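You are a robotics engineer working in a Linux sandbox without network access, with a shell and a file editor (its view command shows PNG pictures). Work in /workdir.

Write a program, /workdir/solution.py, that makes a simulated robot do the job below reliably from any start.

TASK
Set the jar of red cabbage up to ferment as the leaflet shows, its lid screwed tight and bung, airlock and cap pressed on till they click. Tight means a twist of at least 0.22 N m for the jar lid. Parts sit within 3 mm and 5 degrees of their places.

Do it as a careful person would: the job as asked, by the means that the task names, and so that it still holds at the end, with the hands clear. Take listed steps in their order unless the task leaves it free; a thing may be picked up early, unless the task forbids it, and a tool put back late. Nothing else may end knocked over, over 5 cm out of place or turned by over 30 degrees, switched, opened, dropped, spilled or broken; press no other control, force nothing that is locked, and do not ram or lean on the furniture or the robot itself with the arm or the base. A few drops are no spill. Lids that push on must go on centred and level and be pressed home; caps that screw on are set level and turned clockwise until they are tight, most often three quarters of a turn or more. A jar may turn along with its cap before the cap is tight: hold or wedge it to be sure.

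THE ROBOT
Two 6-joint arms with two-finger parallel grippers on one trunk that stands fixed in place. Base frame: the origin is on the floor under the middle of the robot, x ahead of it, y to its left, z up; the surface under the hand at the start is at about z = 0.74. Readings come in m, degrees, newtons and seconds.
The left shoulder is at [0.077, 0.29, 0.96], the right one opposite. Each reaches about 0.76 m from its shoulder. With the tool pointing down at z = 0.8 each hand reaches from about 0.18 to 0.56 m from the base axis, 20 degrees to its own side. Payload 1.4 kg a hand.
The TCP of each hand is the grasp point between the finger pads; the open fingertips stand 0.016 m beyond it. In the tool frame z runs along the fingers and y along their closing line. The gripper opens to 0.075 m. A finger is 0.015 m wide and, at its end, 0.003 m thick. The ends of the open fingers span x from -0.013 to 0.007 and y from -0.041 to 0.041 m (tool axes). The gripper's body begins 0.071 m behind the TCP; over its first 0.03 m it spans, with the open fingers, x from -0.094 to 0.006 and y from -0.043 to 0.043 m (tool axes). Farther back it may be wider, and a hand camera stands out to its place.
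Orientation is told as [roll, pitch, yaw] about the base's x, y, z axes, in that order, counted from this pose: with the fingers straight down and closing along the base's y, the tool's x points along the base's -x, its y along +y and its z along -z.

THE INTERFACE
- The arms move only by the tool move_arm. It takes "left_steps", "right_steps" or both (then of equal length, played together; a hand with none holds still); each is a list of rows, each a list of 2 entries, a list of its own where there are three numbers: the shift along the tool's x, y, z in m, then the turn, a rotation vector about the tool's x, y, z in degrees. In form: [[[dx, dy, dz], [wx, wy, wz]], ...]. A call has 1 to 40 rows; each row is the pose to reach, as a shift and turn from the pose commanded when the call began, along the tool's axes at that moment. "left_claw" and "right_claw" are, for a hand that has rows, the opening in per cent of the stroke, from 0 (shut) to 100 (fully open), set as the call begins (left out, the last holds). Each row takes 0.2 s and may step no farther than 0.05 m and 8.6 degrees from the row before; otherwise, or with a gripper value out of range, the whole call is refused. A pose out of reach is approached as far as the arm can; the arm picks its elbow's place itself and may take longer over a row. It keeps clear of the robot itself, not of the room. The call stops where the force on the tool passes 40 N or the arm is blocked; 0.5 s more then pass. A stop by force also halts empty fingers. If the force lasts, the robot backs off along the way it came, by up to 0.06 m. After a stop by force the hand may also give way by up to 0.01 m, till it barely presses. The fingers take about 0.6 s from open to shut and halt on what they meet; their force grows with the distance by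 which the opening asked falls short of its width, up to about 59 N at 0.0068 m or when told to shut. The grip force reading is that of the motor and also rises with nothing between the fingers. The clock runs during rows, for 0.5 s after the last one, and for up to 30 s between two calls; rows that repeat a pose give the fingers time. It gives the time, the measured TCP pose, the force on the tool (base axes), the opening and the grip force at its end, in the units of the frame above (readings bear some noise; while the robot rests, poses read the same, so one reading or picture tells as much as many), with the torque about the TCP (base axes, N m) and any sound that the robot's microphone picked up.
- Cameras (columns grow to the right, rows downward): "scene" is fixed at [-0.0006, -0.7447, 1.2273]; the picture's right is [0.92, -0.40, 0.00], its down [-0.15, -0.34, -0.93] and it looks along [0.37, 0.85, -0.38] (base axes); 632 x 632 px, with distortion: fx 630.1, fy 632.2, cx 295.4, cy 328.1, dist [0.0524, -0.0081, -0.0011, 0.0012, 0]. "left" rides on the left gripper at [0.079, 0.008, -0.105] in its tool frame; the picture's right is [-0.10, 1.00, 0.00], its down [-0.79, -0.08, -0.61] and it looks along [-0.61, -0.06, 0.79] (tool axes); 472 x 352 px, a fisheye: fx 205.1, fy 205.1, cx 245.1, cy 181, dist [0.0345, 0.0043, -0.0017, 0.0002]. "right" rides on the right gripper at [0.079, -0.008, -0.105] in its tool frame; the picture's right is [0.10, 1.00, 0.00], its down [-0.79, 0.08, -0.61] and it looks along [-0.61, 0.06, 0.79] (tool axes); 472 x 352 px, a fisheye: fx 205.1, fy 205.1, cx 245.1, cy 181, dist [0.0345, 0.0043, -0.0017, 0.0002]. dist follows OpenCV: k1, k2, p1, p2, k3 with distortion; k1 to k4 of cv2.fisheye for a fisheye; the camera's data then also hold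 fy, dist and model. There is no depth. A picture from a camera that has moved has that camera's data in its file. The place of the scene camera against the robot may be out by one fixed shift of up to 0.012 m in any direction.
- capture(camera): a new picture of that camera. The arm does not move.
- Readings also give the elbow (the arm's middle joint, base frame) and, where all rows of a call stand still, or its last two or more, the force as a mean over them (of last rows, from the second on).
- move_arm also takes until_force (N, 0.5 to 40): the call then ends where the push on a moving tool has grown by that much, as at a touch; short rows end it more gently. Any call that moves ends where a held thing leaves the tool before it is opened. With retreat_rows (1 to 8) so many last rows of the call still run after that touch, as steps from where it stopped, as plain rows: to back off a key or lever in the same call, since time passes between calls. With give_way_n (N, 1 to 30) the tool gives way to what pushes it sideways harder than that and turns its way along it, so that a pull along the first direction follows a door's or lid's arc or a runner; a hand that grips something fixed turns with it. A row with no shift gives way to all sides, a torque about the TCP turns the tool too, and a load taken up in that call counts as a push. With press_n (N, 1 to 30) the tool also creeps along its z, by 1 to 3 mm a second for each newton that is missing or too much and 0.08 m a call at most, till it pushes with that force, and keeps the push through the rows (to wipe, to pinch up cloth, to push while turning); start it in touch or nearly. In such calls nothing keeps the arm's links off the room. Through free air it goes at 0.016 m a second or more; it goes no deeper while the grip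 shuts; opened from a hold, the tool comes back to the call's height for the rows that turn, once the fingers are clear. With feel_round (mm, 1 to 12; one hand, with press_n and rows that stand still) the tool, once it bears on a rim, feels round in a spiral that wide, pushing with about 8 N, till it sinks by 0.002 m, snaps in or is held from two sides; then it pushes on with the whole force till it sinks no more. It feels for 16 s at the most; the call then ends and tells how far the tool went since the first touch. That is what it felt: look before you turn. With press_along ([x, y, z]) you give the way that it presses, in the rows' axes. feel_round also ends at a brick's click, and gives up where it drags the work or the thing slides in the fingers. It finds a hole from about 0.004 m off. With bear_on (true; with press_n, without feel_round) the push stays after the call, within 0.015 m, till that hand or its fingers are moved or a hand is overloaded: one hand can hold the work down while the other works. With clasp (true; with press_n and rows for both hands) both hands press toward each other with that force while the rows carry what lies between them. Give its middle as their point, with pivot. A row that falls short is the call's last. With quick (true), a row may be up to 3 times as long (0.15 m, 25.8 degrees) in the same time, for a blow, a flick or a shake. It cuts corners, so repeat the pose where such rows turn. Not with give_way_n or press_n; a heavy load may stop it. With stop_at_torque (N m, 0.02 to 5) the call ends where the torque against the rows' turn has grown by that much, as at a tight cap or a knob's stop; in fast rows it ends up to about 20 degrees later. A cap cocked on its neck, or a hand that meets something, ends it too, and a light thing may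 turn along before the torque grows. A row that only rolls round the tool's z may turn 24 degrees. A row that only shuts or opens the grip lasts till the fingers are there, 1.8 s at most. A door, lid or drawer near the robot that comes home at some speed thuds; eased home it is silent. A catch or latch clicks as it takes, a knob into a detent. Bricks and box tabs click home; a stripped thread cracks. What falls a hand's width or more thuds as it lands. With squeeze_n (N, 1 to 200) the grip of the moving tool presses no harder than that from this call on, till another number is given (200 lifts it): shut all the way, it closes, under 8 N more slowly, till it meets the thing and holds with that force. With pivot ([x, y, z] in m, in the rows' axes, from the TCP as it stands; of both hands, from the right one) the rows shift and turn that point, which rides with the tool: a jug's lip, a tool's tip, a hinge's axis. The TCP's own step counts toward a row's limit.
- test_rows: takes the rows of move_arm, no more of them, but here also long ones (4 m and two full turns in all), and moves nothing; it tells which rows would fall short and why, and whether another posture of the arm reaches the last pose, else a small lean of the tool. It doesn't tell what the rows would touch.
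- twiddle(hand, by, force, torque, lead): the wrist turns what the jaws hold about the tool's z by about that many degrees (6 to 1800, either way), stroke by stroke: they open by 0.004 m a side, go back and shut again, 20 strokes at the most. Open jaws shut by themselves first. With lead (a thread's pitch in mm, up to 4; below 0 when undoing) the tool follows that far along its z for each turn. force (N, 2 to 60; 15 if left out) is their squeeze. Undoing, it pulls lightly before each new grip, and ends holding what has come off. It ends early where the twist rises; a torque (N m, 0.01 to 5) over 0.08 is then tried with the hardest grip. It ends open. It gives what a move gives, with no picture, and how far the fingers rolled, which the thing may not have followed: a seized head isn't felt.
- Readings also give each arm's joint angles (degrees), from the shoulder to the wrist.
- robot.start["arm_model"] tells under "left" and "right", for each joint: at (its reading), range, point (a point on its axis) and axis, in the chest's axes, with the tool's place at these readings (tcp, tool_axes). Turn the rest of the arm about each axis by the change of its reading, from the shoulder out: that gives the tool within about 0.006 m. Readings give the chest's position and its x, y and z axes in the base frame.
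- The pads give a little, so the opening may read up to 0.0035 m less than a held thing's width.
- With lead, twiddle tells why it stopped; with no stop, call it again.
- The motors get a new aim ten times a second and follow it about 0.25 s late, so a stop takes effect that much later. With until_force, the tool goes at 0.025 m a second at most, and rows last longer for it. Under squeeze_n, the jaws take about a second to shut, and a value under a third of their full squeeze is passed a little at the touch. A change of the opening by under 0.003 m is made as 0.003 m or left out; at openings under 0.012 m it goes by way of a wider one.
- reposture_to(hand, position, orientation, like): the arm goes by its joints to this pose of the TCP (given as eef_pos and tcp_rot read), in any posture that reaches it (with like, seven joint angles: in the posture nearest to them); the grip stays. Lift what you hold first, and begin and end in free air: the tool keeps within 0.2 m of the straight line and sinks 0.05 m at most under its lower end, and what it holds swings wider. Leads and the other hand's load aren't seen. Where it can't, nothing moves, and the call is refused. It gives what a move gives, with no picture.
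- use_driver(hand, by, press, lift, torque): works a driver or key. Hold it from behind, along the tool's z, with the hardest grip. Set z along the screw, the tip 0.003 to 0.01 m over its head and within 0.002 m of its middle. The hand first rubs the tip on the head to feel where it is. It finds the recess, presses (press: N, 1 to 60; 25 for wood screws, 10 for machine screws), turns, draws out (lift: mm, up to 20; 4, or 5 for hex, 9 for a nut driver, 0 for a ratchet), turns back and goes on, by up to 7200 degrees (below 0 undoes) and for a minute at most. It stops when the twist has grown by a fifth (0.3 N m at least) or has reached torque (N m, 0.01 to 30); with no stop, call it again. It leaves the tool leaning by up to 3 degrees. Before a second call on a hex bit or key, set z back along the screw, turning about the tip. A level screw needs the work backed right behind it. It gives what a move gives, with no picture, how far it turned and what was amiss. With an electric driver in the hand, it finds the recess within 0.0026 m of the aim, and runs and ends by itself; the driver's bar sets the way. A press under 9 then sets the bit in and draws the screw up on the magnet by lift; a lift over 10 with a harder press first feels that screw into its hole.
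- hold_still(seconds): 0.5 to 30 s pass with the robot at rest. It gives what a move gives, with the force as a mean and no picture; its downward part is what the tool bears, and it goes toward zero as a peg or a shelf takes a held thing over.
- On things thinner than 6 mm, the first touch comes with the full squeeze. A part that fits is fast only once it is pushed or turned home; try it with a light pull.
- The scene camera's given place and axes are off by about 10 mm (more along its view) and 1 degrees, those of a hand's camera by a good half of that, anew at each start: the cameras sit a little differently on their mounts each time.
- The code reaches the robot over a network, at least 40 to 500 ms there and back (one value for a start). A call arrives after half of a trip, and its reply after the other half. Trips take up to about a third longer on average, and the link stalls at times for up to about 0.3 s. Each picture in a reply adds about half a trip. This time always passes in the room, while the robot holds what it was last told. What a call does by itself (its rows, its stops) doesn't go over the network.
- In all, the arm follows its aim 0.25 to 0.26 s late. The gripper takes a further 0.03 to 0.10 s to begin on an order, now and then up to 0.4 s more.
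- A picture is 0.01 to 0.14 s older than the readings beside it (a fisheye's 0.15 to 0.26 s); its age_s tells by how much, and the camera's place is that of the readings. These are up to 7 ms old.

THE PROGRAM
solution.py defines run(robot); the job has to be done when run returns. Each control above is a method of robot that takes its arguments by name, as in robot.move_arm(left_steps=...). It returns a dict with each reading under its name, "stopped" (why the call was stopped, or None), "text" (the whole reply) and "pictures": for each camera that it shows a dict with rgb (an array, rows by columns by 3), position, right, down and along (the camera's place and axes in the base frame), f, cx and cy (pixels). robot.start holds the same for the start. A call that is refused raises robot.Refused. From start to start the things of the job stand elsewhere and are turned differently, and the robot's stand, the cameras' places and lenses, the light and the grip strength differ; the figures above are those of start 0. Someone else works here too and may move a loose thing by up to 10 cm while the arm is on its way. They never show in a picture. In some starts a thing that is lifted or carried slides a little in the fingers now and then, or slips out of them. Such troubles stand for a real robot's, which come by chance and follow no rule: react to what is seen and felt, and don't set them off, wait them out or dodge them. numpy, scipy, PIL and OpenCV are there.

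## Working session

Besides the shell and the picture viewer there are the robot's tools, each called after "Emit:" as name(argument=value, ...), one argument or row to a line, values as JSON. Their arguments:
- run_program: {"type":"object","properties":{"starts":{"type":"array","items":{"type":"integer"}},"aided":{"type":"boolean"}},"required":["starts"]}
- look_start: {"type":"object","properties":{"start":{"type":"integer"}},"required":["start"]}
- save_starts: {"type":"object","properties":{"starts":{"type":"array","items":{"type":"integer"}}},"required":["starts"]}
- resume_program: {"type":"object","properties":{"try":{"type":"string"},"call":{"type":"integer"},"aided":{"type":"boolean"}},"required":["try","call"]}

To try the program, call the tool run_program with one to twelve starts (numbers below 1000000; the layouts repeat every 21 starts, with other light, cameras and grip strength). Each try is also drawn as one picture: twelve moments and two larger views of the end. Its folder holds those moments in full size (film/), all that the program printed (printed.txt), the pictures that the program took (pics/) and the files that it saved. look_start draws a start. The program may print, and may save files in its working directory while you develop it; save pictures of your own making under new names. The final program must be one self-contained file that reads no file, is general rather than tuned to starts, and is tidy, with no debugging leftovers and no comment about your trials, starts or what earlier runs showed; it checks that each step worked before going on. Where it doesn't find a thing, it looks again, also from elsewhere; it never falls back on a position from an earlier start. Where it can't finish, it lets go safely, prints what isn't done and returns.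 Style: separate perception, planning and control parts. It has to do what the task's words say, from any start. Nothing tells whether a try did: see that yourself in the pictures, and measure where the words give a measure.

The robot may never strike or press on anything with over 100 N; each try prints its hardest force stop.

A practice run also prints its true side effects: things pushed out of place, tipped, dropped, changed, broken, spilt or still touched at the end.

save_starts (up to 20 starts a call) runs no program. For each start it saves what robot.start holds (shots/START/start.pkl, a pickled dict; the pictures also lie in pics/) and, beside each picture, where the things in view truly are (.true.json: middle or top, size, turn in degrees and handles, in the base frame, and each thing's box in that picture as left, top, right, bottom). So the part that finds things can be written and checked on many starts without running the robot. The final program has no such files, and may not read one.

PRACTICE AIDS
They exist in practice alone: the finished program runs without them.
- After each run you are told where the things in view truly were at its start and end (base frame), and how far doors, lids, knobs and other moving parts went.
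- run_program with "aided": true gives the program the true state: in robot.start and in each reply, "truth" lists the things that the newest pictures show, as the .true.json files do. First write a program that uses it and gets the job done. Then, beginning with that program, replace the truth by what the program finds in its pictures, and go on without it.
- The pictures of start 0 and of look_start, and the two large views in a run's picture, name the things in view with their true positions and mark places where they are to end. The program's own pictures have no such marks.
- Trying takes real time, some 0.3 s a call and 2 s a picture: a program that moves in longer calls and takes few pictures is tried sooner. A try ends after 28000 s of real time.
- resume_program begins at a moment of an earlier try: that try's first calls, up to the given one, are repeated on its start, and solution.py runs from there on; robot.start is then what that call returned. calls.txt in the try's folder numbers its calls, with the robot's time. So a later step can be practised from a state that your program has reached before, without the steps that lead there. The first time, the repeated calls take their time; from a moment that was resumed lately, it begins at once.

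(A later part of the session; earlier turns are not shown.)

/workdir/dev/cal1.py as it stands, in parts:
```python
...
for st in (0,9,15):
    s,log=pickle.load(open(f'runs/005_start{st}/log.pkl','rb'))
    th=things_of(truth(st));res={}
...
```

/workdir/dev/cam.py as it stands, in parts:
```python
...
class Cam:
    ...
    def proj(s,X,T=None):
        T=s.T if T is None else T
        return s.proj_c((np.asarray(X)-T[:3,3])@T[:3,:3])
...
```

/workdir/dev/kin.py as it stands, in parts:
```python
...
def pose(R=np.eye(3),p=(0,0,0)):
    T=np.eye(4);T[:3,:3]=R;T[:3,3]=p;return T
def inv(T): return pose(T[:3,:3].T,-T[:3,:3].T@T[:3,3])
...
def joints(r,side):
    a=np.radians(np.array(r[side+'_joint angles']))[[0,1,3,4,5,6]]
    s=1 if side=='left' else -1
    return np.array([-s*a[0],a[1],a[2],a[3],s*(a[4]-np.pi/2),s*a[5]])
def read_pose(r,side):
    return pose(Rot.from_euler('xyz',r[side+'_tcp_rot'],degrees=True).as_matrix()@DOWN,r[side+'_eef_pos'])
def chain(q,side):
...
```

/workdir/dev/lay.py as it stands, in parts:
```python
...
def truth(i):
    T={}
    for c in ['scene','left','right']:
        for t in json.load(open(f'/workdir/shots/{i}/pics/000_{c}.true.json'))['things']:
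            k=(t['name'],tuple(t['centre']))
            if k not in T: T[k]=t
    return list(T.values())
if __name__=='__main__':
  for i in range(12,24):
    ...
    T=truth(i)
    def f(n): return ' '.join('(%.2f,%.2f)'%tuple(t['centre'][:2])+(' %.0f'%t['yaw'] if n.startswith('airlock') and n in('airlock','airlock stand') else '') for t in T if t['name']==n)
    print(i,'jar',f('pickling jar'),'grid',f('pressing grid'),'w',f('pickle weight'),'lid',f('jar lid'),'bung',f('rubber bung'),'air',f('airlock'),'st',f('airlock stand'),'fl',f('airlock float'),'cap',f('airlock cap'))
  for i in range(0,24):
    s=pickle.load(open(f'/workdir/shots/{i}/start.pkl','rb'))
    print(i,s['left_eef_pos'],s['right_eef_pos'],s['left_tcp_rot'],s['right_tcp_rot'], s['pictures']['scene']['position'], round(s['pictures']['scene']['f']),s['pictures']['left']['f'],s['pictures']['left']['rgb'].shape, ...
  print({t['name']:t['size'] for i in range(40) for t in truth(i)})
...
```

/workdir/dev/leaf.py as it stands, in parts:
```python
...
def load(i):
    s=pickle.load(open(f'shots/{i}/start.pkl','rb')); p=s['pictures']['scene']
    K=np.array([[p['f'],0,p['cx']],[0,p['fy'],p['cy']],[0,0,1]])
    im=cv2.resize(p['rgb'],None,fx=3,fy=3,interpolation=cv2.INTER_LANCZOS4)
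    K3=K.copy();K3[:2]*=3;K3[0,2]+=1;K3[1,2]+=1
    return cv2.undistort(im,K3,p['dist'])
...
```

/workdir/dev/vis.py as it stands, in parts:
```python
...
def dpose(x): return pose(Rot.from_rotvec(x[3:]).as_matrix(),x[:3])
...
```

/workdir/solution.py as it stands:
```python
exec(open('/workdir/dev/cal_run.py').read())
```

View /tmp/a.png

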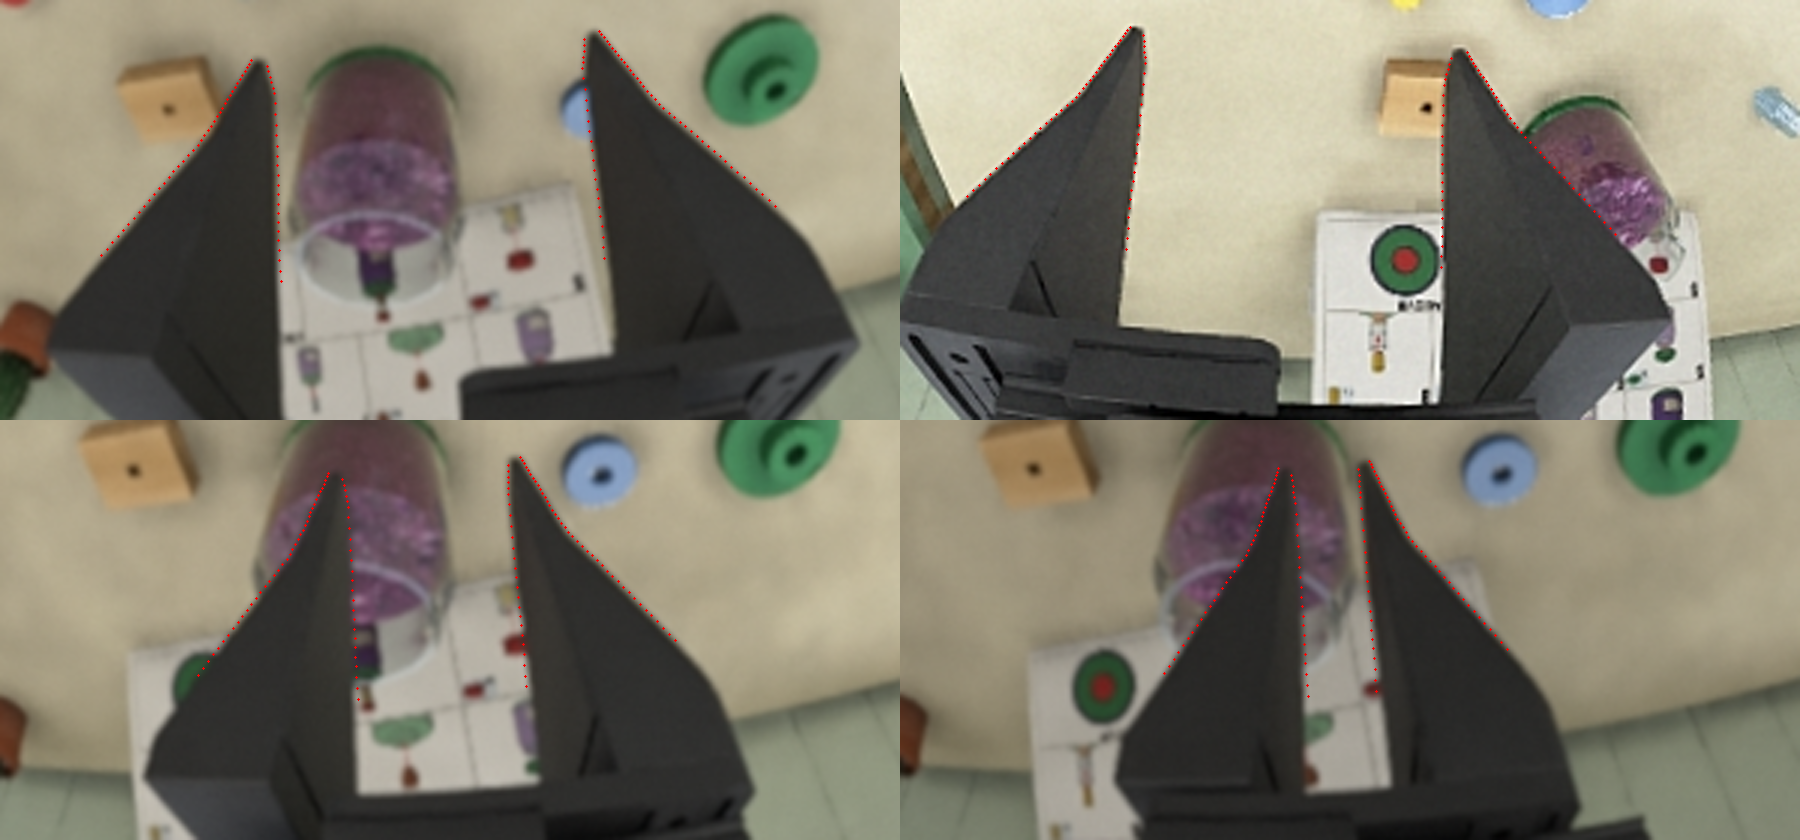

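```bash
cd /workdir; cat > dev/cal4.py <<'E'
import sys,pickle
sys.path.insert(0,'/workdir/dev')
from vis import *
np.set_printoptions(precision=2,suppress=True,linewidth=190)
out=pickle.load(open('/tmp/cal.pkl','rb'));MM=pickle.load(open('dev/fing.pkl','rb'))[1]
for st,log in out.items():
  for side in SIDES:
    A_=[l for l in log if l['side']==side]
    for a,b in zip(A_[1:],A_): a['dir']=np.sign(joints(a['r'],side)-joints(b['r'],side))
    A_[0]['dir']=np.zeros(6)
    L=[l for l in log if 'Tc' in l and l['side']==side];cs=[Cam(l['pic']) for l in L]
    M0=np.median([inv(read_pose(l['r'],side))@c.T for l,c in zip(L,cs)],0);M0[:3,:3]=Rot.from_matrix(M0[:3,:3]).as_matrix()
    Q=[ik(c.T@inv(M0),side) for c in cs];M=MM[st,side]
    def grav(q):
        T,P,A=chain(q,side);ms=[(1.4,(P[1]+P[2])/2,1),(1.0,(P[2]+P[3])/2,2),(0.45,P[3]/2+P[4]/2,3),(0.4,P[4]+T[:3,2]*.01,4),(0.7,P[4]+T[:3,2]*.08,5)]
        return np.array([sum(np.cross(p-P[j],[0,0,-9.8*m])@A[j] for m,p,k in ms if k>=j) for j in range(6)])
    G=[grav(q) for q in Q]
    def model(x,i):
        dq=np.radians(x[:6]+np.r_[0,x[12:16],0]*G[i]+x[22:28]*L[i]['dir']+np.r_[0,x[31:35],0]*np.tanh(G[i]/.1))
        B=pose(p=BASE[side]);return B@dpose(np.r_[x[16:19]*.001,np.radians(x[19:22])])@inv(B)@fk(Q[i]+dq,side)@dpose(np.r_[x[6:9]*.001,np.radians(x[9:12])])
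    def f(x,w):
        R=[]
        for i,(l,c) in enumerate(zip(L,cs)):
            P,U,N,K=l['obs'];R.append(((c.proj(P,model(x,i)@M)-U)*N).sum(1)-0.1)
        return np.r_[np.concatenate(R),x[:6]*.1,x[6:9]*w[2],x[9:12]*3,x[12:16]*w[0],x[16:19]*w[1],x[19:22]*w[4],x[22:28]*w[3],x[28:31],x[31:]*w[3]]
    for w in ((1e3,1e3,.1,1e3,1e3),(1,1e3,.1,1e3,1e3),(1,.1,.1,1e3,1e3),(1,.1,3,3,3)):
        r=least_squares(f,np.zeros(35),loss='soft_l1',f_scale=1,args=(w,),max_nfev=20)
        print(st,side[0],np.median(np.abs(r.fun)).round(3),'dq',r.x[:6].round(1),'tool',r.x[6:9].round(1),'g',r.x[12:16],'base',r.x[16:19].round(1),*(('bl',r.x[22:28],r.x[31:].round(1)) if w[3]<9 else ()))
E
python3 dev/cal4.py
```

```text
0 l 0.395 dq [-0.1  0.1  0.1  0.3  0.  -1.5] tool [-0.2  0.1 -0.1] g [-0.    0.01  0.    0.  ] base [0. 0. 0.]
0 l 0.398 dq [-0.2  0.  -0.   0.3  0.1 -1.4] tool [-0.2  0.1 -0.1] g [ 0.    0.03  0.45 -0.03] base [0. 0. 0.]
0 l 0.393 dq [-0.2  0.  -0.   0.2  0.1 -1.4] tool [-0.2  0.1 -0.1] g [ 0.    0.04  0.44 -0.03] base [0.1 0.1 0. ]
0 l 0.242 dq [-0.  -0.   2.1  0.3 -0.1 -3. ] tool [-2.2  0.1  0.1] g [ 0.01 -0.28  0.62  0.52] base [ 2.9 -0.4  0.4] bl [-0.08  0.08  0.06  0.04  0.08 -0.04] [-0.   0.   0.1  0.3]
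0 r 1.503 dq [ 0.4  0.5  0.7  0.8 -1.   1.4] tool [ 0.  -0.1 -0. ] g [ 0.11  0.04  0.   -0.  ] base [ 0. -0.  0.]
0 r 1.327 dq [ 0.3 -0.   0.   0.2 -1.   1.5] tool [-0.  -0.1 -0.1] g [ 0.17  0.27  0.25 -0.03] base [ 0. -0.  0.]
0 r 1.371 dq [ 0.3 -0.   0.   0.2 -1.   1.4] tool [-0.  -0.1 -0.1] g [ 0.16  0.28  0.24 -0.03] base [ 0.1 -0.1  0. ]
0 r 0.25 dq [ 0.2  0.5 -1.3  3.7  0.   3.4] tool [-0.6  0.8 -0. ] g [0.03 0.34 0.02 0.71] base [19.3 -0.4 -0.5] bl [-0.12 -0.02 -0.01  0.04 -0.03  0.08] [ 0.  -0.   0.2  0. ]
9 l 0.509 dq [ 0.1 -0.4 -0.6 -0.5  0.1  0.3] tool [-0. -0. -0.] g [0.03 0.05 0.   0.  ] base [-0. -0.  0.]
9 l 0.5 dq [ 0.1 -0.  -0.1 -0.1  0.1  0.3] tool [-0.  -0.1 -0. ] g [ 0.02 -0.16  0.12  0.06] base [-0. -0. -0.]
9 l 0.5 dq [ 0.1 -0.  -0.1 -0.1  0.1  0.3] tool [-0.  -0.1 -0. ] g [ 0.02 -0.16  0.12  0.06] base [-0. -0. -0.]
9 l 0.299 dq [ 0.1 -0.4  3.1 -2.5  0.4  0.8] tool [-1.  -0.2  0.3] g [ 0.06 -0.35  1.02  0.75] base [-5.  -0.8  3.9] bl [-0.12 -0.    0.02  0.03 -0.01 -0.01] [-0.   0.  -0.   0.1]
9 r 1.008 dq [ 1.1 -0.5 -0.7 -1.1  0.7  0.9] tool [ 0.1 -0.   0.1] g [-0.05 -0.06 -0.    0.  ] base [-0. -0. -0.]
9 r 1.032 dq [ 1.1  0.  -0.1 -0.6  0.7  0.8] tool [ 0.1 -0.   0.1] g [-0.1  -0.26 -0.18  0.14] base [-0. -0. -0.]
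9 r 1.029 dq [ 1.1  0.  -0.1 -0.6  0.7  0.8] tool [ 0.1 -0.   0.1] g [-0.1  -0.27 -0.17  0.14] base [-0.2  0.  -0.1]
9 r 0.263 dq [-0.1 -0.1 -0.7 -4.5  1.1  2.9] tool [-1.3 -0.7  0.2] g [0.02 0.17 0.06 1.24] base [-18.9  -0.3   3. ] bl [-0.07  0.01 -0.02  0.01 -0.03  0.03] [ 0.  -0.   0.  -0.1]
15 l 0.712 dq [ 0.1 -0.9 -0.9 -1.  -0.4  0.7] tool [ 0.1 -0.1 -0.1] g [ 0.01  0.01 -0.    0.  ] base [-0.  0. -0.]
15 l 0.735 dq [ 0.2 -0.1 -0.1 -0.4 -0.4  0.6] tool [ 0.1 -0.   0. ] g [-0.09 -0.26 -0.13  0.23] base [-0. -0. -0.]
15 l 0.768 dq [ 0.2 -0.  -0.1 -0.3 -0.4  0.6] tool [ 0.1 -0.   0. ] g [-0.09 -0.27 -0.11  0.15] base [-0. -0. -0.]
15 l 0.271 dq [ 0.1 -0.8  3.  -3.9  0.2  1.3] tool [-0.3 -0.1 -0. ] g [ 0.02 -0.4   0.66  1.34] base [-12.9   1.3   3. ] bl [-0.05 -0.07 -0.07 -0.05 -0.07  0.  ] [-0.   0.   0.1 -0. ]
15 r 0.658 dq [-0.3  0.4  0.6  0.5 -0.3 -0.2] tool [-0. -0.  0.] g [ 0. -0.  0. -0.] base [ 0. -0.  0.]
15 r 0.649 dq [-0.3 -0.   0.   0.1 -0.2 -0.2] tool [-0. -0. -0.] g [ 0.08  0.16  0.09 -0.04] base [ 0. -0.  0.]
15 r 0.646 dq [-0.3 -0.   0.   0.1 -0.2 -0.2] tool [-0. -0. -0.] g [ 0.08  0.16  0.09 -0.04] base [ 0. -0.  0.]
15 r 0.234 dq [-0.1  0.5 -1.   3.2 -0.3  0. ] tool [-1.4 -0.3  0.1] g [ 0.   -0.03 -0.1  -0.45] base [ 8.1  0.8 -4.4] bl [-0.11  0.05  0.13  0.01 -0.04  0.09] [ 0.  -0.   0.2  0.1]
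```

```bash
mkdir -p /workdir/src && cd /workdir/src && cat > 00_head.py <<'E'
"""Set a jar of red cabbage up to ferment, as its leaflet shows.

Order: pressing grid, two weights, lid (screwed tight), bung, airlock, float, cap.

The file has five parts: geometry, perception, planning, control and the task.
Lengths are in metres and angles in radians unless a name says otherwise.
"""
from collections import namedtuple

import cv2
import numpy as np
from scipy.spatial.transform import Rotation

E
cat > 10_geometry.py <<'E'
# =============================================================================
# Geometry: poses, the arms and the things of the job
# =============================================================================

MM = 0.001
DEG = np.pi / 180
UP = np.array([0.0, 0.0, 1.0])
TABLE_Z = 0.74

SIDES = ("left", "right")
OUTWARD = {"left": 1, "right": -1}
ARM_BASE = {"left": np.array([0.06, 0.3, 0.96]), "right": np.array([0.06, -0.3, 0.96])}
JOINT_LOW = np.array([-148, -88, 2, -88, -88, -118]) * DEG
JOINT_HIGH = np.array([148, 118, 175, 88, 88, 118]) * DEG
UPPER_ARM = 0.264
FOREARM = np.array([0.245, 0.0, 0.06])
WRIST_DROP = 0.074
WRIST_TO_TCP = np.array([-0.044, 0.0, -0.1664])
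FINGERS_DOWN = np.diag([-1.0, 1.0, -1.0])
STROKE = 0.075

# Each round thing as a stack of cylinders (radius, bottom, top) above its own origin.
SHAPES = {
    "jar": [(0.0565, 0.0, 0.010)],
    "cabbage": [(0.050, 0.010, 0.100)],
    "grid": [(0.040, 0.0, 0.003), (0.0055, 0.003, 0.046)],
    "weight": [(0.027, 0.0, 0.016)],
    "lid": [(0.052, 0.0, 0.013), (0.023, 0.013, 0.033)],
    "bung": [(0.009, 0.0, 0.012), (0.014, 0.012, 0.030)],
    "airlock": [(0.004, 0.0, 0.022), (0.017, 0.022, 0.080)],
    "float": [(0.011, 0.0, 0.036)],
    "cap": [(0.021, 0.0, 0.016)],
    "stand": [(0.037, 0.0, 0.024)],
}


def rot_x(a):
    c, s = np.cos(a), np.sin(a)
    return np.array([[1, 0, 0], [0, c, -s], [0, s, c]])


def rot_y(a):
    c, s = np.cos(a), np.sin(a)
    return np.array([[c, 0, s], [0, 1, 0], [-s, 0, c]])


def rot_z(a):
    c, s = np.cos(a), np.sin(a)
    return np.array([[c, -s, 0], [s, c, 0], [0, 0, 1]])


def rot(vector):
    return cv2.Rodrigues(np.asarray(vector, float))[0]


def rot_vector(R):
    return Rotation.from_matrix(R).as_rotvec()


def skew(v):
    return np.array([[0, -v[2], v[1]], [v[2], 0, -v[0]], [-v[1], v[0], 0]])


def unit(v):
    return v / (np.linalg.norm(v, axis=-1, keepdims=True) + 1e-12)


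def wrap(angle):
    return (angle + np.pi) % (2 * np.pi) - np.pi


def angle_between(a, b):
    return np.arccos(np.clip(unit(a) @ unit(b), -1, 1))


def swing(a, b):
    """The smallest rotation that takes direction a to direction b."""
    return rot(unit(np.cross(a, b)) * angle_between(a, b))


def pose(R=np.eye(3), p=(0, 0, 0)):
    T = np.eye(4)
    T[:3, :3], T[:3, 3] = R, p
    return T


def inverse(T):
    return pose(T[:3, :3].T, -T[:3, :3].T @ T[:3, 3])


def carry(T, points):
    return np.asarray(points) @ T[:3, :3].T + T[:3, 3]


def nudged(T, twist):
    """T shifted by twist[:3] and turned about its own origin by twist[3:], in its parent's axes."""
    return pose(rot(twist[3:]) @ T[:3, :3], T[:3, 3] + twist[:3])


def shifted(T, shift):
    return pose(T[:3, :3], T[:3, 3] + shift)


def twist_between(A, B):
    return np.r_[B[:3, 3] - A[:3, 3], rot_vector(B[:3, :3] @ A[:3, :3].T)]


def turned_about(T, point, R):
    return pose(R @ T[:3, :3], point + R @ (T[:3, 3] - point))


def hand_rotation(yaw, tilt):
    """Fingers that close horizontally and point down, leaning by tilt towards the heading yaw."""
    return rot_z(yaw) @ rot_y(-tilt) @ FINGERS_DOWN


def arm_chain(side, q):
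    """Tool pose, and a point on and the direction of each joint's axis."""
    R0 = rot_z(q[0])
    R1 = R0 @ rot_y(q[1])
    R2 = R1 @ rot_y(q[2] - np.pi / 2)
    R3 = R2 @ rot_y(q[3] - np.pi / 2)
    R4 = R3 @ rot_x(q[4])
    R5 = R4 @ rot_z(q[5])
    shoulder = ARM_BASE[side] + 0.02 * R0[:, 0]
    elbow = shoulder + UPPER_ARM * R1[:, 2]
    wrist = elbow + R2 @ FOREARM
    hand = wrist - WRIST_DROP * R3[:, 2]
    points = np.array([ARM_BASE[side], shoulder, elbow, wrist, hand, hand])
    axes = np.array([UP, R0[:, 1], R0[:, 1], R0[:, 1], R3[:, 0], R4[:, 2]])
    return pose(R5 @ FINGERS_DOWN, hand + R5 @ WRIST_TO_TCP), points, axes


def forward(side, q):
    return arm_chain(side, q)[0]


def solve_joints(side, T):
    """Joint angles for a tool pose, whatever their limits; None if it is too far."""
    R = T[:3, :3] @ FINGERS_DOWN
    hand = T[:3, 3] - R @ WRIST_TO_TCP - ARM_BASE[side]
    heading = np.arctan2(hand[1], hand[0])
    M = rot_z(-heading) @ R
    pitch = np.arctan2(M[0, 2], M[2, 2])
    x = np.hypot(hand[0], hand[1]) - 0.02 + WRIST_DROP * np.sin(pitch)
    z = hand[2] + WRIST_DROP * np.cos(pitch)
    forearm = np.hypot(FOREARM[0], FOREARM[2])
    cosine = (x * x + z * z - UPPER_ARM ** 2 - forearm ** 2) / (2 * UPPER_ARM * forearm)
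    if abs(cosine) > 1:
        return None
    bend = np.arccos(cosine)
    shoulder = np.arctan2(x, z) - np.arctan2(forearm * np.sin(bend), UPPER_ARM + forearm * cosine)
    elbow = bend + np.arctan2(FOREARM[2], FOREARM[0])
    return np.array([heading, shoulder, elbow, pitch + np.pi - shoulder - elbow,
                     np.arcsin(np.clip(-M[1, 2], -1, 1)), np.arctan2(M[1, 0], M[1, 1])])


def joint_room(q):
    """How far the joints are from their nearest limit; a straight elbow counts as a limit."""
    if q is None:
        return -np.pi
    return min(np.min(q - JOINT_LOW), np.min(JOINT_HIGH - q), (q[2] - 20 * DEG) / 3)


def gravity_torques(side, q):
    """Rough torque of the arm's own weight about each joint (N m)."""
    tool, points, axes = arm_chain(side, q)
    centres = np.vstack([(points[1:4] + points[2:5]) / 2, points[4] + 0.055 * tool[:3, 2]])
    weights = np.outer([1.4, 1.0, 0.45, 1.1], -9.8 * UP)
    torques = np.zeros(6)
    for j in range(1, 5):
        moment = np.cross(centres[j - 1:] - points[j], weights[j - 1:]).sum(0)
        torques[j] = moment @ axes[j]
    return torques


def height_of(kind):
    return SHAPES[kind][-1][2]


def radius_of(kind):
    return max(radius for radius, _, _ in SHAPES[kind])


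def middle_of(kind, T):
    return T[:3, 3] + T[:3, 2] * height_of(kind) / 2


def standing(xy, z=TABLE_Z):
    return pose(p=(xy[0], xy[1], z))


def lying(kind, xy, yaw):
    """A thing on its side on the table, its middle over xy and its top end towards yaw."""
    R = rot_z(yaw) @ rot_y(np.pi / 2)
    return pose(R, np.r_[xy[:2], TABLE_Z + radius_of(kind)] - R[:, 2] * height_of(kind) / 2)


E
cat > 20_vision.py <<'E'
# =============================================================================
# Perception: pictures, outlines and the map
# =============================================================================

# Hue (degrees), its tolerance and the range of saturation, with the table's colour taken as white.
COLOURS = {
    "jar": (182, 30, 0.12, 9), "cabbage": (-42, 38, 0.08, 9), "grid": (-100, 28, 0.03, 0.125),
    "weight": (-110, 13, 0.19, 9), "lid": (182, 25, 0.17, 9), "bung": (53, 10, 0.38, 9),
    "airlock": (-120, 28, 0.07, 0.26), "float": (80, 12, 0.28, 9), "cap": (26, 14, 0.33, 9),
    "stand": (62, 14, 0.11, 0.33), "paper": (-100, 40, 0.03, 0.13),
}

Edges = namedtuple("Edges", "points pixels normals share")


class View:
    """One picture with its lens, split into colour channels."""

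    def __init__(self, picture):
        self.rgb = picture["rgb"]
        self.focal = np.array([picture["f"], picture.get("fy", picture["f"])])
        self.centre = np.array([picture["cx"], picture["cy"]])
        self.dist = np.array(picture.get("dist", np.zeros(5)))
        self.fisheye = picture.get("model") == "fisheye"
        axes = np.array([picture["right"], picture["down"], picture["along"]]).T
        self.given_pose = pose(Rotation.from_matrix(axes).as_matrix(), picture["position"])
        self.pose = self.given_pose

    def balance(self, white):
        colour = (self.rgb / white).astype(np.float32)
        r, g, b = np.moveaxis(colour, 2, 0)
        warm, yellow = (r - g) / 2, (r + g - 2 * b) * 0.2887
        self.linear = colour ** 2.2
        self.light = (r + g + b) / 3
        self.saturation = np.hypot(warm, yellow) / (self.light + 0.02)
        self.hue = np.degrees(np.arctan2(yellow, warm))
        self.robot = (self.light < 0.33) & (self.saturation < 0.2)
        self.table = (self.saturation < 0.04) & (self.light > 0.55)
        self.masks = {}

    def table_colour(self):
        """Median colour of the bright pixels where the table should be; None if little shows."""
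        x, y = np.meshgrid(np.arange(0.25, 0.65, 0.01), np.arange(-0.4, 0.5, 0.01))
        pixels = self.project(np.c_[x.ravel(), y.ravel(), np.full(x.size, TABLE_Z)])
        colours = self.sample(self.rgb, pixels).astype(float)
        warm = (colours[:, 0] > 1.02 * colours[:, 2]) & (colours.min(1) > 0.68 * colours.max(1))
        colours = colours[warm & (colours[:, 2] > 75)]
        if len(colours) < 60:
            return None
        light = colours.sum(1)
        return np.median(colours[light > 0.7 * np.percentile(light, 85)], 0)

    def mask(self, kind):
        if kind not in self.masks:
            hue, tolerance, low, high = COLOURS[kind]
            darkest = 0.7 if kind in ("grid", "paper") else 0.15
            self.masks[kind] = ((np.abs((self.hue - hue + 180) % 360 - 180) < tolerance)
                                & (self.saturation > low) & (self.saturation < high)
                                & (self.light > darkest))
        return self.masks[kind]

    def pixels_of(self, X):
        """Pixels of points given in the camera's axes."""
        d = self.dist
        if self.fisheye:
            r = np.hypot(X[..., 0], X[..., 1]) + 1e-12
            t = np.arctan2(r, X[..., 2])
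            scale = t * np.polyval([d[3], d[2], d[1], d[0], 1], t * t) / r
            flat = X[..., :2] * scale[..., None]
        else:
            x, y = np.moveaxis(X[..., :2] / np.maximum(X[..., 2:], 1e-3), -1, 0)
            r2 = np.minimum(x * x + y * y, 2)
            k = np.polyval([d[4], d[1], d[0], 1], r2)
            flat = np.stack([x * k + 2 * d[2] * x * y + d[3] * (r2 + 2 * x * x),
                             y * k + d[2] * (r2 + 2 * y * y) + 2 * d[3] * x * y], -1)
        return flat * self.focal + self.centre

    def rays_of(self, pixels):
        """Unit rays in the camera's axes."""
        pixels = np.asarray(pixels, float)
        flat = (pixels - self.centre) / self.focal
        for _ in range(6):
            if self.fisheye:
                t = np.linalg.norm(flat, axis=-1, keepdims=True)
                rays = np.concatenate([unit(flat) * np.sin(t), np.cos(t)], -1)
            else:
                rays = unit(np.concatenate([flat, np.ones_like(flat[..., :1])], -1))
            flat = flat + 0.9 * (pixels - self.pixels_of(rays)) / self.focal
        return rays

    def project(self, points):
        return self.pixels_of(carry(inverse(self.pose), points))

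    def on_plane(self, pixels, z):
        rays = self.rays_of(pixels) @ self.pose[:3, :3].T
        reach = (z - self.pose[2, 3]) / np.minimum(rays[..., 2:], -1e-3)
        return self.pose[:3, 3] + rays * reach

    @staticmethod
    def sample(image, pixels):
        """Interpolated values of an image; zero outside it."""
        if image.dtype == bool:
            image = image.astype(np.float32)
        flat = np.clip(pixels.reshape(-1, 2), -9, 9999).astype(np.float32)
        padded = np.resize(flat, (-(-max(len(flat), 1) // 256), 256, 2))
        values = cv2.remap(image, padded, None, cv2.INTER_LINEAR)
        values = values.reshape(-1, *image.shape[2:])[:len(flat)]
        return values.reshape(*pixels.shape[:-1], *image.shape[2:])


def ray_depths(shape, origin, rays):
    """Distance along each ray to a stack of cylinders, in the stack's axes; infinite for a miss."""
    depth = np.full(len(rays), np.inf)
    a = rays[:, 0] ** 2 + rays[:, 1] ** 2 + 1e-12
    b = rays[:, :2] @ origin[:2]
    rise = np.where(np.abs(rays[:, 2]) < 1e-9, 1e-9, rays[:, 2])
    for radius, bottom, top in shape:
        gap = b * b - a * (origin[:2] @ origin[:2] - radius ** 2)
        root = np.sqrt(np.maximum(gap, 0))
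        ends = np.sort([(bottom - origin[2]) / rise, (top - origin[2]) / rise], 0)
        enter, leave = np.maximum((-b - root) / a, ends[0]), np.minimum((root - b) / a, ends[1])
        depth = np.minimum(depth, np.where((gap > 0) & (leave > np.maximum(enter, 0)), enter, np.inf))
    return depth


def rim_points(radius, z, count):
    a = np.arange(count) * 2 * np.pi / count
    points = np.c_[radius * np.cos(a), radius * np.sin(a), np.full(count, z)]
    return points, np.c_[-np.sin(a), np.cos(a), np.zeros(count)]


def outline(view, shape, T):
    """Points on the silhouette of a shape at pose T in the camera: own axes, pixels, outward normals."""
    eye = inverse(T)[:3, 3]
    distance, aside = np.linalg.norm(eye), np.hypot(eye[0], eye[1])
    density = view.focal[0] / distance / 1.5
    parts = []
    for radius, bottom, top in shape:
        count = int(np.clip(2 * np.pi * radius * density, 12, 140))
        parts += [rim_points(radius, z, count) for z in (bottom, top)]
        if aside > radius:
            count = int(np.clip((top - bottom) * density * aside / distance, 1, 40))
            heights = bottom + (top - bottom) * (np.arange(count) + 0.5) / count
            for a in np.arctan2(eye[1], eye[0]) + np.array([-1, 1]) * np.arccos(radius / aside):
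                points = np.outer(heights, UP) + radius * np.array([np.cos(a), np.sin(a), 0])
                parts.append((points, np.tile(UP, (count, 1))))
    points, tangents = (np.vstack(column) for column in zip(*parts))
    pixels = view.pixels_of(carry(T, points))
    normals = unit(view.pixels_of(carry(T, points + 1e-4 * tangents)) - pixels) @ [[0, -1], [1, 0]]
    beside = view.rays_of(np.vstack([pixels + 0.3 * normals, pixels - 0.3 * normals])) @ T[:3, :3]
    ahead, behind = np.isfinite(ray_depths(shape, eye, beside)).reshape(2, -1)
    normals[ahead] *= -1
    keep = ahead != behind
    return points[keep], pixels[keep], normals[keep]


def search_lines(pixels, normals, reach):
    offsets = np.arange(-reach - 3, reach + 3.01, 0.5)
    return offsets, pixels[:, None] + normals[:, None] * offsets[:, None]


def steepest_rise(offsets, profiles, inside, outside, least):
    """Offset of the best rising step between an inside and an outside in each profile, and if it has one."""
    slope = np.zeros_like(profiles)
    slope[:, 2:-2] = profiles[:, 4:] + profiles[:, 3:-1] - profiles[:, 1:-3] - profiles[:, :-4]
    valid = np.zeros(profiles.shape, bool)
    valid[:, 6:-6] = inside[:, :-12] & outside[:, 12:] & outside[:, 10:-2]
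    valid[:, 1:-1] &= (slope[:, 1:-1] >= slope[:, 2:]) & (slope[:, 1:-1] >= slope[:, :-2])
    best = np.argmax(slope * valid * (1 - 0.5 * np.abs(offsets) / offsets[-1]), 1).clip(3, len(offsets) - 4)
    rows, near = np.arange(len(profiles)), np.arange(-3, 4)
    peak = slope[rows[:, None], best[:, None] + near]
    peak = np.maximum(peak - 0.6 * peak[:, 3:4], 0)
    offset = offsets[best] + 0.5 * (peak @ near) / (peak.sum(1) + 1e-9)
    return offset, valid[rows, best] & (slope[rows, best] > least)


def find_edges(view, kind, T, reach, others=()):
    """Measured silhouette of a thing expected at pose T in the camera; others may hide parts of it."""
    points, pixels, normals = outline(view, SHAPES[kind], T)
    shown = view.sample(view.light, pixels + 3 * normals) > 0.05
    X = carry(T, points)
    for shape, other in others:
        back = inverse(other)
        rays = view.rays_of(pixels[shown] + normals[shown]) @ other[:3, :3]
        shown[shown] = ray_depths(shape, back[:3, 3], rays) > np.linalg.norm(X[shown], axis=1) - 2 * MM
    total = len(points)
    points, pixels, normals = points[shown], pixels[shown], normals[shown]
    offsets, lines = search_lines(pixels, normals, reach)
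    own = view.sample(view.mask(kind), lines) > 0.5
    if own.sum() < 20:
        return None
    colours = view.sample(view.linear, lines)
    if kind == "grid":
        profiles = -0.6 * colours[..., 2]
    elif kind == "airlock":
        profiles = 2 * (colours[..., 0] - colours[..., 2])
    else:
        deep = own[:, :-4] & own[:, 4:]
        tint = unit(np.median(unit(colours[:, :-4][deep] if deep.any() else colours[own]), 0))
        profiles = np.linalg.norm(colours - (colours @ tint)[..., None] * tint, axis=2)
    clear = ~own & (view.sample(view.robot, lines) < 0.3) & (view.sample(view.light, lines) > 0.1)
    offset, found = steepest_rise(offsets, profiles, own, clear, 0.08)
    if found.sum() < 8:
        return None
    return Edges(points[found], (pixels + normals * offset[:, None])[found], normals[found],
                 found.sum() / total)


def edge_misfit(view, edges, T):
    return ((view.pixels_of(carry(T, edges.points)) - edges.pixels) * edges.normals).sum(1)


def edge_information(view, edges, T, tolerance, slack=0.15):
    """Normal equations of the edges for a nudge of the pose T, in the camera's axes.

    The outline as a whole may be shifted or swollen by about slack pixels.
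    """
    X = carry(T, edges.points)
    misfit = edge_misfit(view, edges, T)
    moved = view.pixels_of(X[None] + 1e-6 * np.eye(3)[:, None]) - view.pixels_of(X)
    gradient = (moved * edges.normals).sum(2).T / 1e-6
    J = np.c_[gradient, np.cross(X - T[:3, 3], gradient), edges.normals, np.ones(len(X))]
    weights = 1 / (1 + (misfit / tolerance) ** 2) ** 2 / max(tolerance, 0.6) ** 2
    H, g = J.T * weights @ J, J.T * weights @ misfit
    gain = np.linalg.solve(H[6:, 6:] + np.eye(3) / slack ** 2, H[6:, :6]).T
    return H[:6, :6] - gain @ H[6:, :6], g[:6] - gain @ g[6:]


def finger_outline(opening):
    """The outer and inner edge of each finger as the hand's camera sees them, with the side that is free."""
    z_outer, z_inner = np.linspace(13, -44, 40), np.linspace(16, -20, 20)
    thickness = np.interp(-z_outer, np.arange(-16, 49, 8), [2.4, 3.6, 5, 6.2, 8.1, 11.6, 14.8, 18, 21.2])
    flare = np.interp(-z_inner, np.arange(-16, 25, 10), [-5.3, -14.9, -22.4, -28.5, -37.3])
    half = opening / 2 / MM
    for side in (-1, 1):
        yield np.c_[7 + 0.0091 * (16 - z_outer), side * (half + thickness), z_outer] * MM, side
        x, z = np.r_[np.linspace(3, -5.3, 6)[:-1], flare], np.r_[np.full(5, 16), z_inner]
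        yield np.c_[x, np.full(25, side * (half + 0.4)), z] * MM, -side


def calibrate_mount(views, opening, given):
    """True pose of a hand's camera in the tool, from where its pictures show the fingers."""
    tool, total = inverse(given), np.zeros(6)
    prior = np.diag(1 / np.repeat([5 * MM, 0.35 * DEG], 3) ** 2)
    for reach in (16, 12, 8, 5, 3, 2, 2):
        sightings = []
        for view in views:
            parts = []
            for points, side in finger_outline(opening):
                pixels = view.pixels_of(carry(tool, points))
                normals = unit(np.gradient(pixels, axis=0)) @ [[0, -1], [1, 0]]
                normals *= np.sign(normals[:, :1]) * side
                offsets, lines = search_lines(pixels, normals, reach)
                light = view.sample(view.linear, lines).mean(2)
                offset, found = steepest_rise(offsets, light, light < 0.09, light > 0.15, 0.05)
                parts.append((points[found], (pixels + normals * offset[:, None])[found], normals[found]))
            sightings.append((view, Edges(*(np.vstack(column) for column in zip(*parts)), 1.0)))
        for _ in range(3):
            H, g = prior.copy(), prior @ total
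            for view, edges in sightings:
                information, pull = edge_information(view, edges, tool, reach / 2.5)
                H, g = H + information, g + pull
            total = total - np.linalg.solve(H, g)
            tool = nudged(inverse(given), total)
    return inverse(tool)


def silhouette(view, kind, T):
    """Filled outline of a thing at the base pose T, as a mask of the picture."""
    image = np.zeros(view.light.shape, np.uint8)
    for radius, bottom, top in SHAPES[kind]:
        points = np.vstack([rim_points(radius, z, 20)[0] for z in (bottom, top)])
        pixels = np.clip(view.project(carry(T, points)), -999, 1999)
        cv2.fillConvexPoly(image, cv2.convexHull((pixels * 8).astype(np.int32)), 1, shift=3)
    return image > 0


Blob = namedtuple("Blob", "pixel place size region")


def find_blobs(view, kind, smallest=0.5, largest=1.4):
    """Patches of a thing's colour that lie on the table and have about its size."""
    mask = view.mask(kind).astype(np.uint8)
    if kind in ("grid", "airlock", "cabbage"):
        mask = cv2.morphologyEx(mask, cv2.MORPH_CLOSE, np.ones((3, 3), np.uint8))
    if kind in ("grid", "airlock", "stand"):
        mask = cv2.morphologyEx(mask, cv2.MORPH_OPEN, np.ones((3, 3), np.uint8))
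    blobs = []
    for contour in cv2.findContours(mask, cv2.RETR_EXTERNAL, cv2.CHAIN_APPROX_NONE)[0]:
        moments = cv2.moments(contour)
        if moments["m00"] < 15:
            continue
        pixel = np.array([moments["m10"], moments["m01"]]) / moments["m00"]
        place = view.on_plane(pixel, TABLE_Z + blob_height(kind))
        if not (0.05 < place[0] < 0.95 and abs(place[1]) < 0.75):
            continue
        region = cv2.drawContours(np.zeros_like(mask), [contour], 0, 1, -1)
        poses = [lying(kind, place, a) for a in (0, 1.6)] if kind == "airlock" else [standing(place)]
        size = region.sum() / max(np.mean([silhouette(view, kind, T).sum() for T in poses]), 1)
        if not smallest < size < largest:
            continue
        near, far = (cv2.dilate(region, np.ones((n, n), np.uint8)) > 0 for n in (7, 11))
        if view.table[far & ~near].mean() > (0.25 if kind == "cabbage" else 0.4):
            blobs.append(Blob(pixel, place, size, region > 0))
    return blobs


def blob_height(kind):
    """Height over the table of the point that the middle of a thing's patch shows."""
    return {"airlock": 0.017, "grid": 0.004, "cabbage": 0.055}.get(kind, height_of(kind) / 2)


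E
cat > 25_world.py <<'E'
# An arm's errors: joint offsets, give under its own weight, shift of its base, nudge of its tool.
ARM_ERROR_MEAN = np.r_[np.zeros(6), np.array([0.04, 0.1, 0.4, 0.8]) * DEG, np.zeros(10)]
ARM_ERROR_SPREAD = np.r_[np.array([0.6, 1, 2, 3, 1, 2.5]) * DEG, np.array([0.06, 0.3, 0.5, 0.7]) * DEG,
                         np.array([15, 4, 5]) * MM, 5 * MM, [0.7 * MM] * 3, [0.3 * DEG] * 3]
PLAY_SPREAD = np.repeat([0.7 * MM, 0.15 * DEG], 3)
SCENE_SPREAD = np.repeat([12 * MM, 1 * DEG], 3)


def erred_tool(side, q, errors):
    """True tool pose of an arm with these errors whose joints read q."""
    true_q = q + errors[:6] + np.r_[0, errors[6:10], 0] * gravity_torques(side, q)
    T = forward(side, true_q) @ nudged(np.eye(4), errors[14:])
    return shifted(T, errors[10:13] + errors[13] * np.array([np.cos(q[0]), np.sin(q[0]), 0]))


def spread(across, height, tilt_degrees, yaw_degrees=0.01):
    """Standard deviations of a pose, from millimetres and degrees."""
    return np.r_[np.array([across, across, height]) * MM,
                 np.array([tilt_degrees, tilt_degrees, yaw_degrees]) * DEG]


class Thing:
    """A thing of the job. Its pose is in the base frame, or in the tool of the hand that holds it."""

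    def __init__(self, kind, T):
        self.kind, self.pose, self.holder = kind, T, None
        self.inside_jar = False


class Moment:
    """Pictures taken while both arms stood still at the joint readings q."""

    def __init__(self, q, views):
        self.q, self.views = q, views
        self.seen = {}


class World:
    """Estimates of the things' poses and of the robot's own errors, with one joint covariance."""

    def __init__(self):
        self.errors = {side: ARM_ERROR_MEAN.copy() for side in SIDES}
        self.play = {side: np.zeros(6) for side in SIDES}
        self.mounts, self.things, self.slots = {}, {}, {}
        self.scene_error = np.zeros(6)
        self.covariance = np.zeros((0, 0))
        self.leaflet, self.free_table = None, None
        for side in SIDES:
            self._reset_slot(side, ARM_ERROR_SPREAD)
        self._reset_slot("scene", SCENE_SPREAD)

    def _reset_slot(self, name, deviations):
        if name not in self.slots:
            self.slots[name] = np.arange(len(deviations)) + len(self.covariance)
            self.covariance = np.pad(self.covariance, (0, len(deviations)))
        slot = self.slots[name]
        self.covariance[slot, :] = self.covariance[:, slot] = 0
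        self.covariance[slot, slot] = deviations ** 2

    def put(self, name, T, deviations, holder=None):
        """Forget what was known about a thing's pose and start from T."""
        thing = self.things.setdefault(name, Thing(name.split()[0], T))
        thing.pose, thing.holder = T, holder
        self._reset_slot(name, deviations)

    def loosen(self, name, deviations):
        slot = self.slots[name]
        self.covariance[slot, slot] += deviations ** 2

    def doubt(self, name):
        return np.sqrt(np.diag(self.covariance)[self.slots[name]])

    def tool(self, side, q):
        return nudged(erred_tool(side, q, self.errors[side]), self.play[side])

    def joints_for(self, side, T):
        """Joint readings at which the tool is truly at T; None if there are none."""
        aim = T
        for _ in range(5):
            q = solve_joints(side, aim)
            if q is None:
                return None
            aim = nudged(aim, twist_between(self.tool(side, q), T))
        return solve_joints(side, aim)

    def pose_of(self, name, q):
        thing = self.things[name]
        return thing.pose if thing.holder is None else self.tool(thing.holder, q[thing.holder]) @ thing.pose

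    def aim_views(self, moment):
        """Give each picture of a moment the pose that the present estimates say it has."""
        for camera, view in moment.views.items():
            if camera == "scene":
                view.pose = nudged(view.given_pose, self.scene_error)
            else:
                view.pose = self.tool(camera, moment.q[camera]) @ self.mounts[camera]

    def absorb(self, moments, measure, reaches, keep=True):
        """Fit the estimates to what measure(moment, camera, poses, reach) finds in the pictures.

        measure returns {name: function of the thing's pose in the camera giving normal equations}.
        The pictures are measured anew for each reach. With keep false the covariance stays as it was.
        """
        size = len(self.covariance)
        prior = np.zeros((size + 12 * len(moments),) * 2)
        scale = np.sqrt(np.diag(self.covariance))
        prior[:size, :size] = np.linalg.inv(self.covariance / np.outer(scale, scale)) / np.outer(scale, scale)
        prior[size:, size:] = np.diag(np.tile(PLAY_SPREAD, 2 * len(moments)) ** -2.0)
        before = (dict(self.errors), self.scene_error, {n: t.pose for n, t in self.things.items()})
        plays = size + np.arange(12 * len(moments)).reshape(-1, 2, 6)
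        x = np.zeros(len(prior))
        for reach in reaches:
            slopes = [{side: self._tool_slopes(side, m.q[side]) for side in SIDES} for m in moments]
            terms = {}
            for _ in range(3):
                H, g = prior.copy(), prior @ x
                for i, moment in enumerate(moments):
                    self.play = dict(zip(SIDES, x[plays[i]]))
                    self.aim_views(moment)
                    tools = {side: self.tool(side, moment.q[side]) for side in SIDES}
                    poses = {name: thing.pose if thing.holder is None else tools[thing.holder] @ thing.pose
                             for name, thing in self.things.items()}
                    for camera, view in moment.views.items():
                        local = {name: inverse(view.pose) @ T for name, T in poses.items()}
                        if (i, camera) not in terms:
                            terms[i, camera] = measure(moment, camera, local, reach)
                        for name, equations in terms[i, camera].items():
                            A = self._pose_slopes(name, poses[name], camera, view, tools, slopes[i], plays[i], len(x))
                            information, pull = equations(local[name])
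                            H += A.T @ information @ A
                            g += A.T @ pull
                x = x - np.linalg.solve(H, g)
                self._apply(before, x)
        for i, moment in enumerate(moments):
            self.play = dict(zip(SIDES, x[plays[i]]))
            self.aim_views(moment)
        if keep:
            scale = np.sqrt(np.diag(H))
            self.covariance = (np.linalg.inv(H / np.outer(scale, scale)) / np.outer(scale, scale))[:size, :size]

    def _apply(self, before, x):
        errors, scene_error, poses = before
        self.errors = {side: errors[side] + x[self.slots[side]] for side in SIDES}
        self.scene_error = scene_error + x[self.slots["scene"]]
        for name, thing in self.things.items():
            thing.pose = nudged(poses[name], x[self.slots[name]])

    def _tool_slopes(self, side, q):
        """How the true tool pose is nudged by each of the arm's errors."""
        tool, points, axes = arm_chain(side, q + self.errors[side][:6])
        joints = np.c_[np.cross(axes, tool[:3, 3] - points), axes].T
        give = (joints * gravity_torques(side, q))[:, 1:5]
        radial = np.r_[np.cos(q[0]), np.sin(q[0]), np.zeros(4)]
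        return np.c_[joints, give, np.eye(6)[:, :3], radial, np.kron(np.eye(2), tool[:3, :3])]

    def _pose_slopes(self, name, T, camera, view, tools, slopes, plays, size):
        """How a thing's pose in a camera is nudged by each unknown."""
        def lever(origin):
            return np.block([[np.eye(3), -skew(T[:3, 3] - origin)], [np.zeros((3, 3)), np.eye(3)]])

        A = np.zeros((6, size))
        holder = self.things[name].holder
        A[:, self.slots[name]] = np.kron(np.eye(2), tools[holder][:3, :3] if holder else np.eye(3))
        for side, sign in ((holder, 1), (camera, -1)):
            if side == "scene":
                A[:, self.slots[side]] = -lever(view.pose[:3, 3])
            elif side is not None:
                A[:, self.slots[side]] += sign * lever(tools[side][:3, 3]) @ slopes[side]
                A[:, plays[SIDES.index(side)]] += sign * lever(tools[side][:3, 3])
        return np.kron(np.eye(2), view.pose[:3, :3].T) @ A

    def observe(self, moments, reaches=(5, 3, 2), skip=()):
        """Refine everything from the outlines in the pictures; moment.seen tells what each showed."""
        def measure(moment, camera, local, reach):
            view, terms = moment.views[camera], {}
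            for name, T in local.items():
                moment.seen.pop((camera, name), None)
                for kind in () if name in skip else self._visible_kinds(name):
                    edges = find_edges(view, kind, T, reach, self._screens(name, kind, local))
                    if edges is None or edges.share < 0.15:
                        continue
                    moment.seen.setdefault((camera, name), []).append((kind, edges))
                if (camera, name) in moment.seen:
                    terms[name] = outline_equations(view, moment.seen[camera, name], reach)
            return terms

        self.absorb(moments, measure, reaches)

    def _visible_kinds(self, name):
        kind = self.things[name].kind
        return {"jar": ("jar", "cabbage"), "stand": ()}.get(kind, (kind,))

    def _screens(self, name, kind, local):
        """Shapes and poses of the opaque things that may hide a thing from the camera."""
        middle = middle_of(kind, local[name])
        for other, T in local.items():
            other_kind = self.things[other].kind.replace("jar", "cabbage")
            if other_kind == "airlock" or (other == name and kind != "jar"):
                continue
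            centre = middle_of(other_kind, T)
            apart = 0.08 / np.linalg.norm(centre) + 0.08 / np.linalg.norm(middle)
            if angle_between(centre, middle) < apart:
                yield SHAPES[other_kind], T


def outline_equations(view, sightings, reach):
    def equations(T):
        parts = [edge_information(view, edges, T, reach / 2.5, EDGE_SLACK.get(kind, 0.15))
                 for kind, edges in sightings]
        return sum(part[0] for part in parts), sum(part[1] for part in parts)
    return equations


EDGE_SLACK = {"cabbage": 0.4, "airlock": 0.5, "grid": 0.25, "jar": 0.25}


def blob_equations(view, name, pixel, tolerance):
    """Normal equations that draw the middle of a thing to a pixel."""
    kind = blob_kind(name)
    edges = Edges(np.tile(UP * blob_height(kind), (2, 1)), np.tile(pixel, (2, 1)), np.eye(2), 1.0)
    return lambda T: edge_information(view, edges, T, tolerance)


def blob_kind(name):
    return "cabbage" if name == "jar" else name.split()[0]


E
cat > 28_survey.py <<'E'
PARTS = ("grid", "weight 1", "weight 2", "lid", "bung", "airlock", "float", "cap")
MAP_STEP = 0.01
MAP_X, MAP_Y = np.meshgrid(np.arange(0.0, 1.1, MAP_STEP), np.arange(-0.8, 0.8, MAP_STEP), indexing="ij")
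LEAFLET_WIDTH, LEAFLET_HEIGHT, LEAFLET_LEAN = 0.42, 0.265, 0.53


def best_places(sightings, count, radius):
    """The places on the table that most pictures agree on, from one list of blobs for each picture."""
    places = np.array([blob.place[:2] for blobs in sightings for blob in blobs]).reshape(-1, 2)
    votes = np.array([np.exp(-np.log(blob.size / 0.9) ** 2 / 0.15) for blobs in sightings for blob in blobs])
    found = []
    while len(found) < count and len(places):
        closeness = np.exp(-((places[:, None] - places) ** 2).sum(2) / radius ** 2) * votes
        best = closeness[np.argmax(closeness.sum(1))]
        if best.sum() < 1.2:
            break
        found.append(best @ places / best.sum())
        keep = np.linalg.norm(places - found[-1], axis=1) > min(1.5 * radius, 0.07)
        places, votes = places[keep], votes[keep]
    return found


def build_map(world, moments):
    """Find the things on the table and calibrate the arms with them. Returns the names not found."""
    views = [view for moment in moments for view in moment.views.values()]
    names = ("jar", "stand") + PARTS
    for radius, tolerances in ((0.05, (25, 10, 4)), (0.02, (6, 3))):
        for moment in moments:
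            world.aim_views(moment)
        blobs = {kind: {view: find_blobs(view, kind) for view in views} for kind in map(blob_kind, names)}
        world.things = {}
        for kind, sightings in blobs.items():
            group = [name for name in names if blob_kind(name) == kind]
            for name, place in zip(group, best_places(sightings.values(), len(group), radius)):
                world.put(name, standing(place), spread(50, 0.2, 0.1))

        def measure(moment, camera, local, tolerance):
            view, terms = moment.views[camera], {}
            for name, T in local.items():
                expected = view.pixels_of(carry(T, UP * blob_height(blob_kind(name))))
                pixels = [blob.pixel for blob in blobs[blob_kind(name)][view]]
                if pixels:
                    pixel = min(pixels, key=lambda p: np.linalg.norm(p - expected))
                    terms[name] = blob_equations(view, name, pixel, tolerance * view.focal[0] / 205)
            return terms

        world.absorb(moments, measure, tolerances, keep=False)
    if "airlock" in world.things:
        T, _ = best_lying_pose(views, "airlock", world.things["airlock"].pose[:2, 3])
        world.put("airlock", T, spread(10, 0.3, 0.3, 15))
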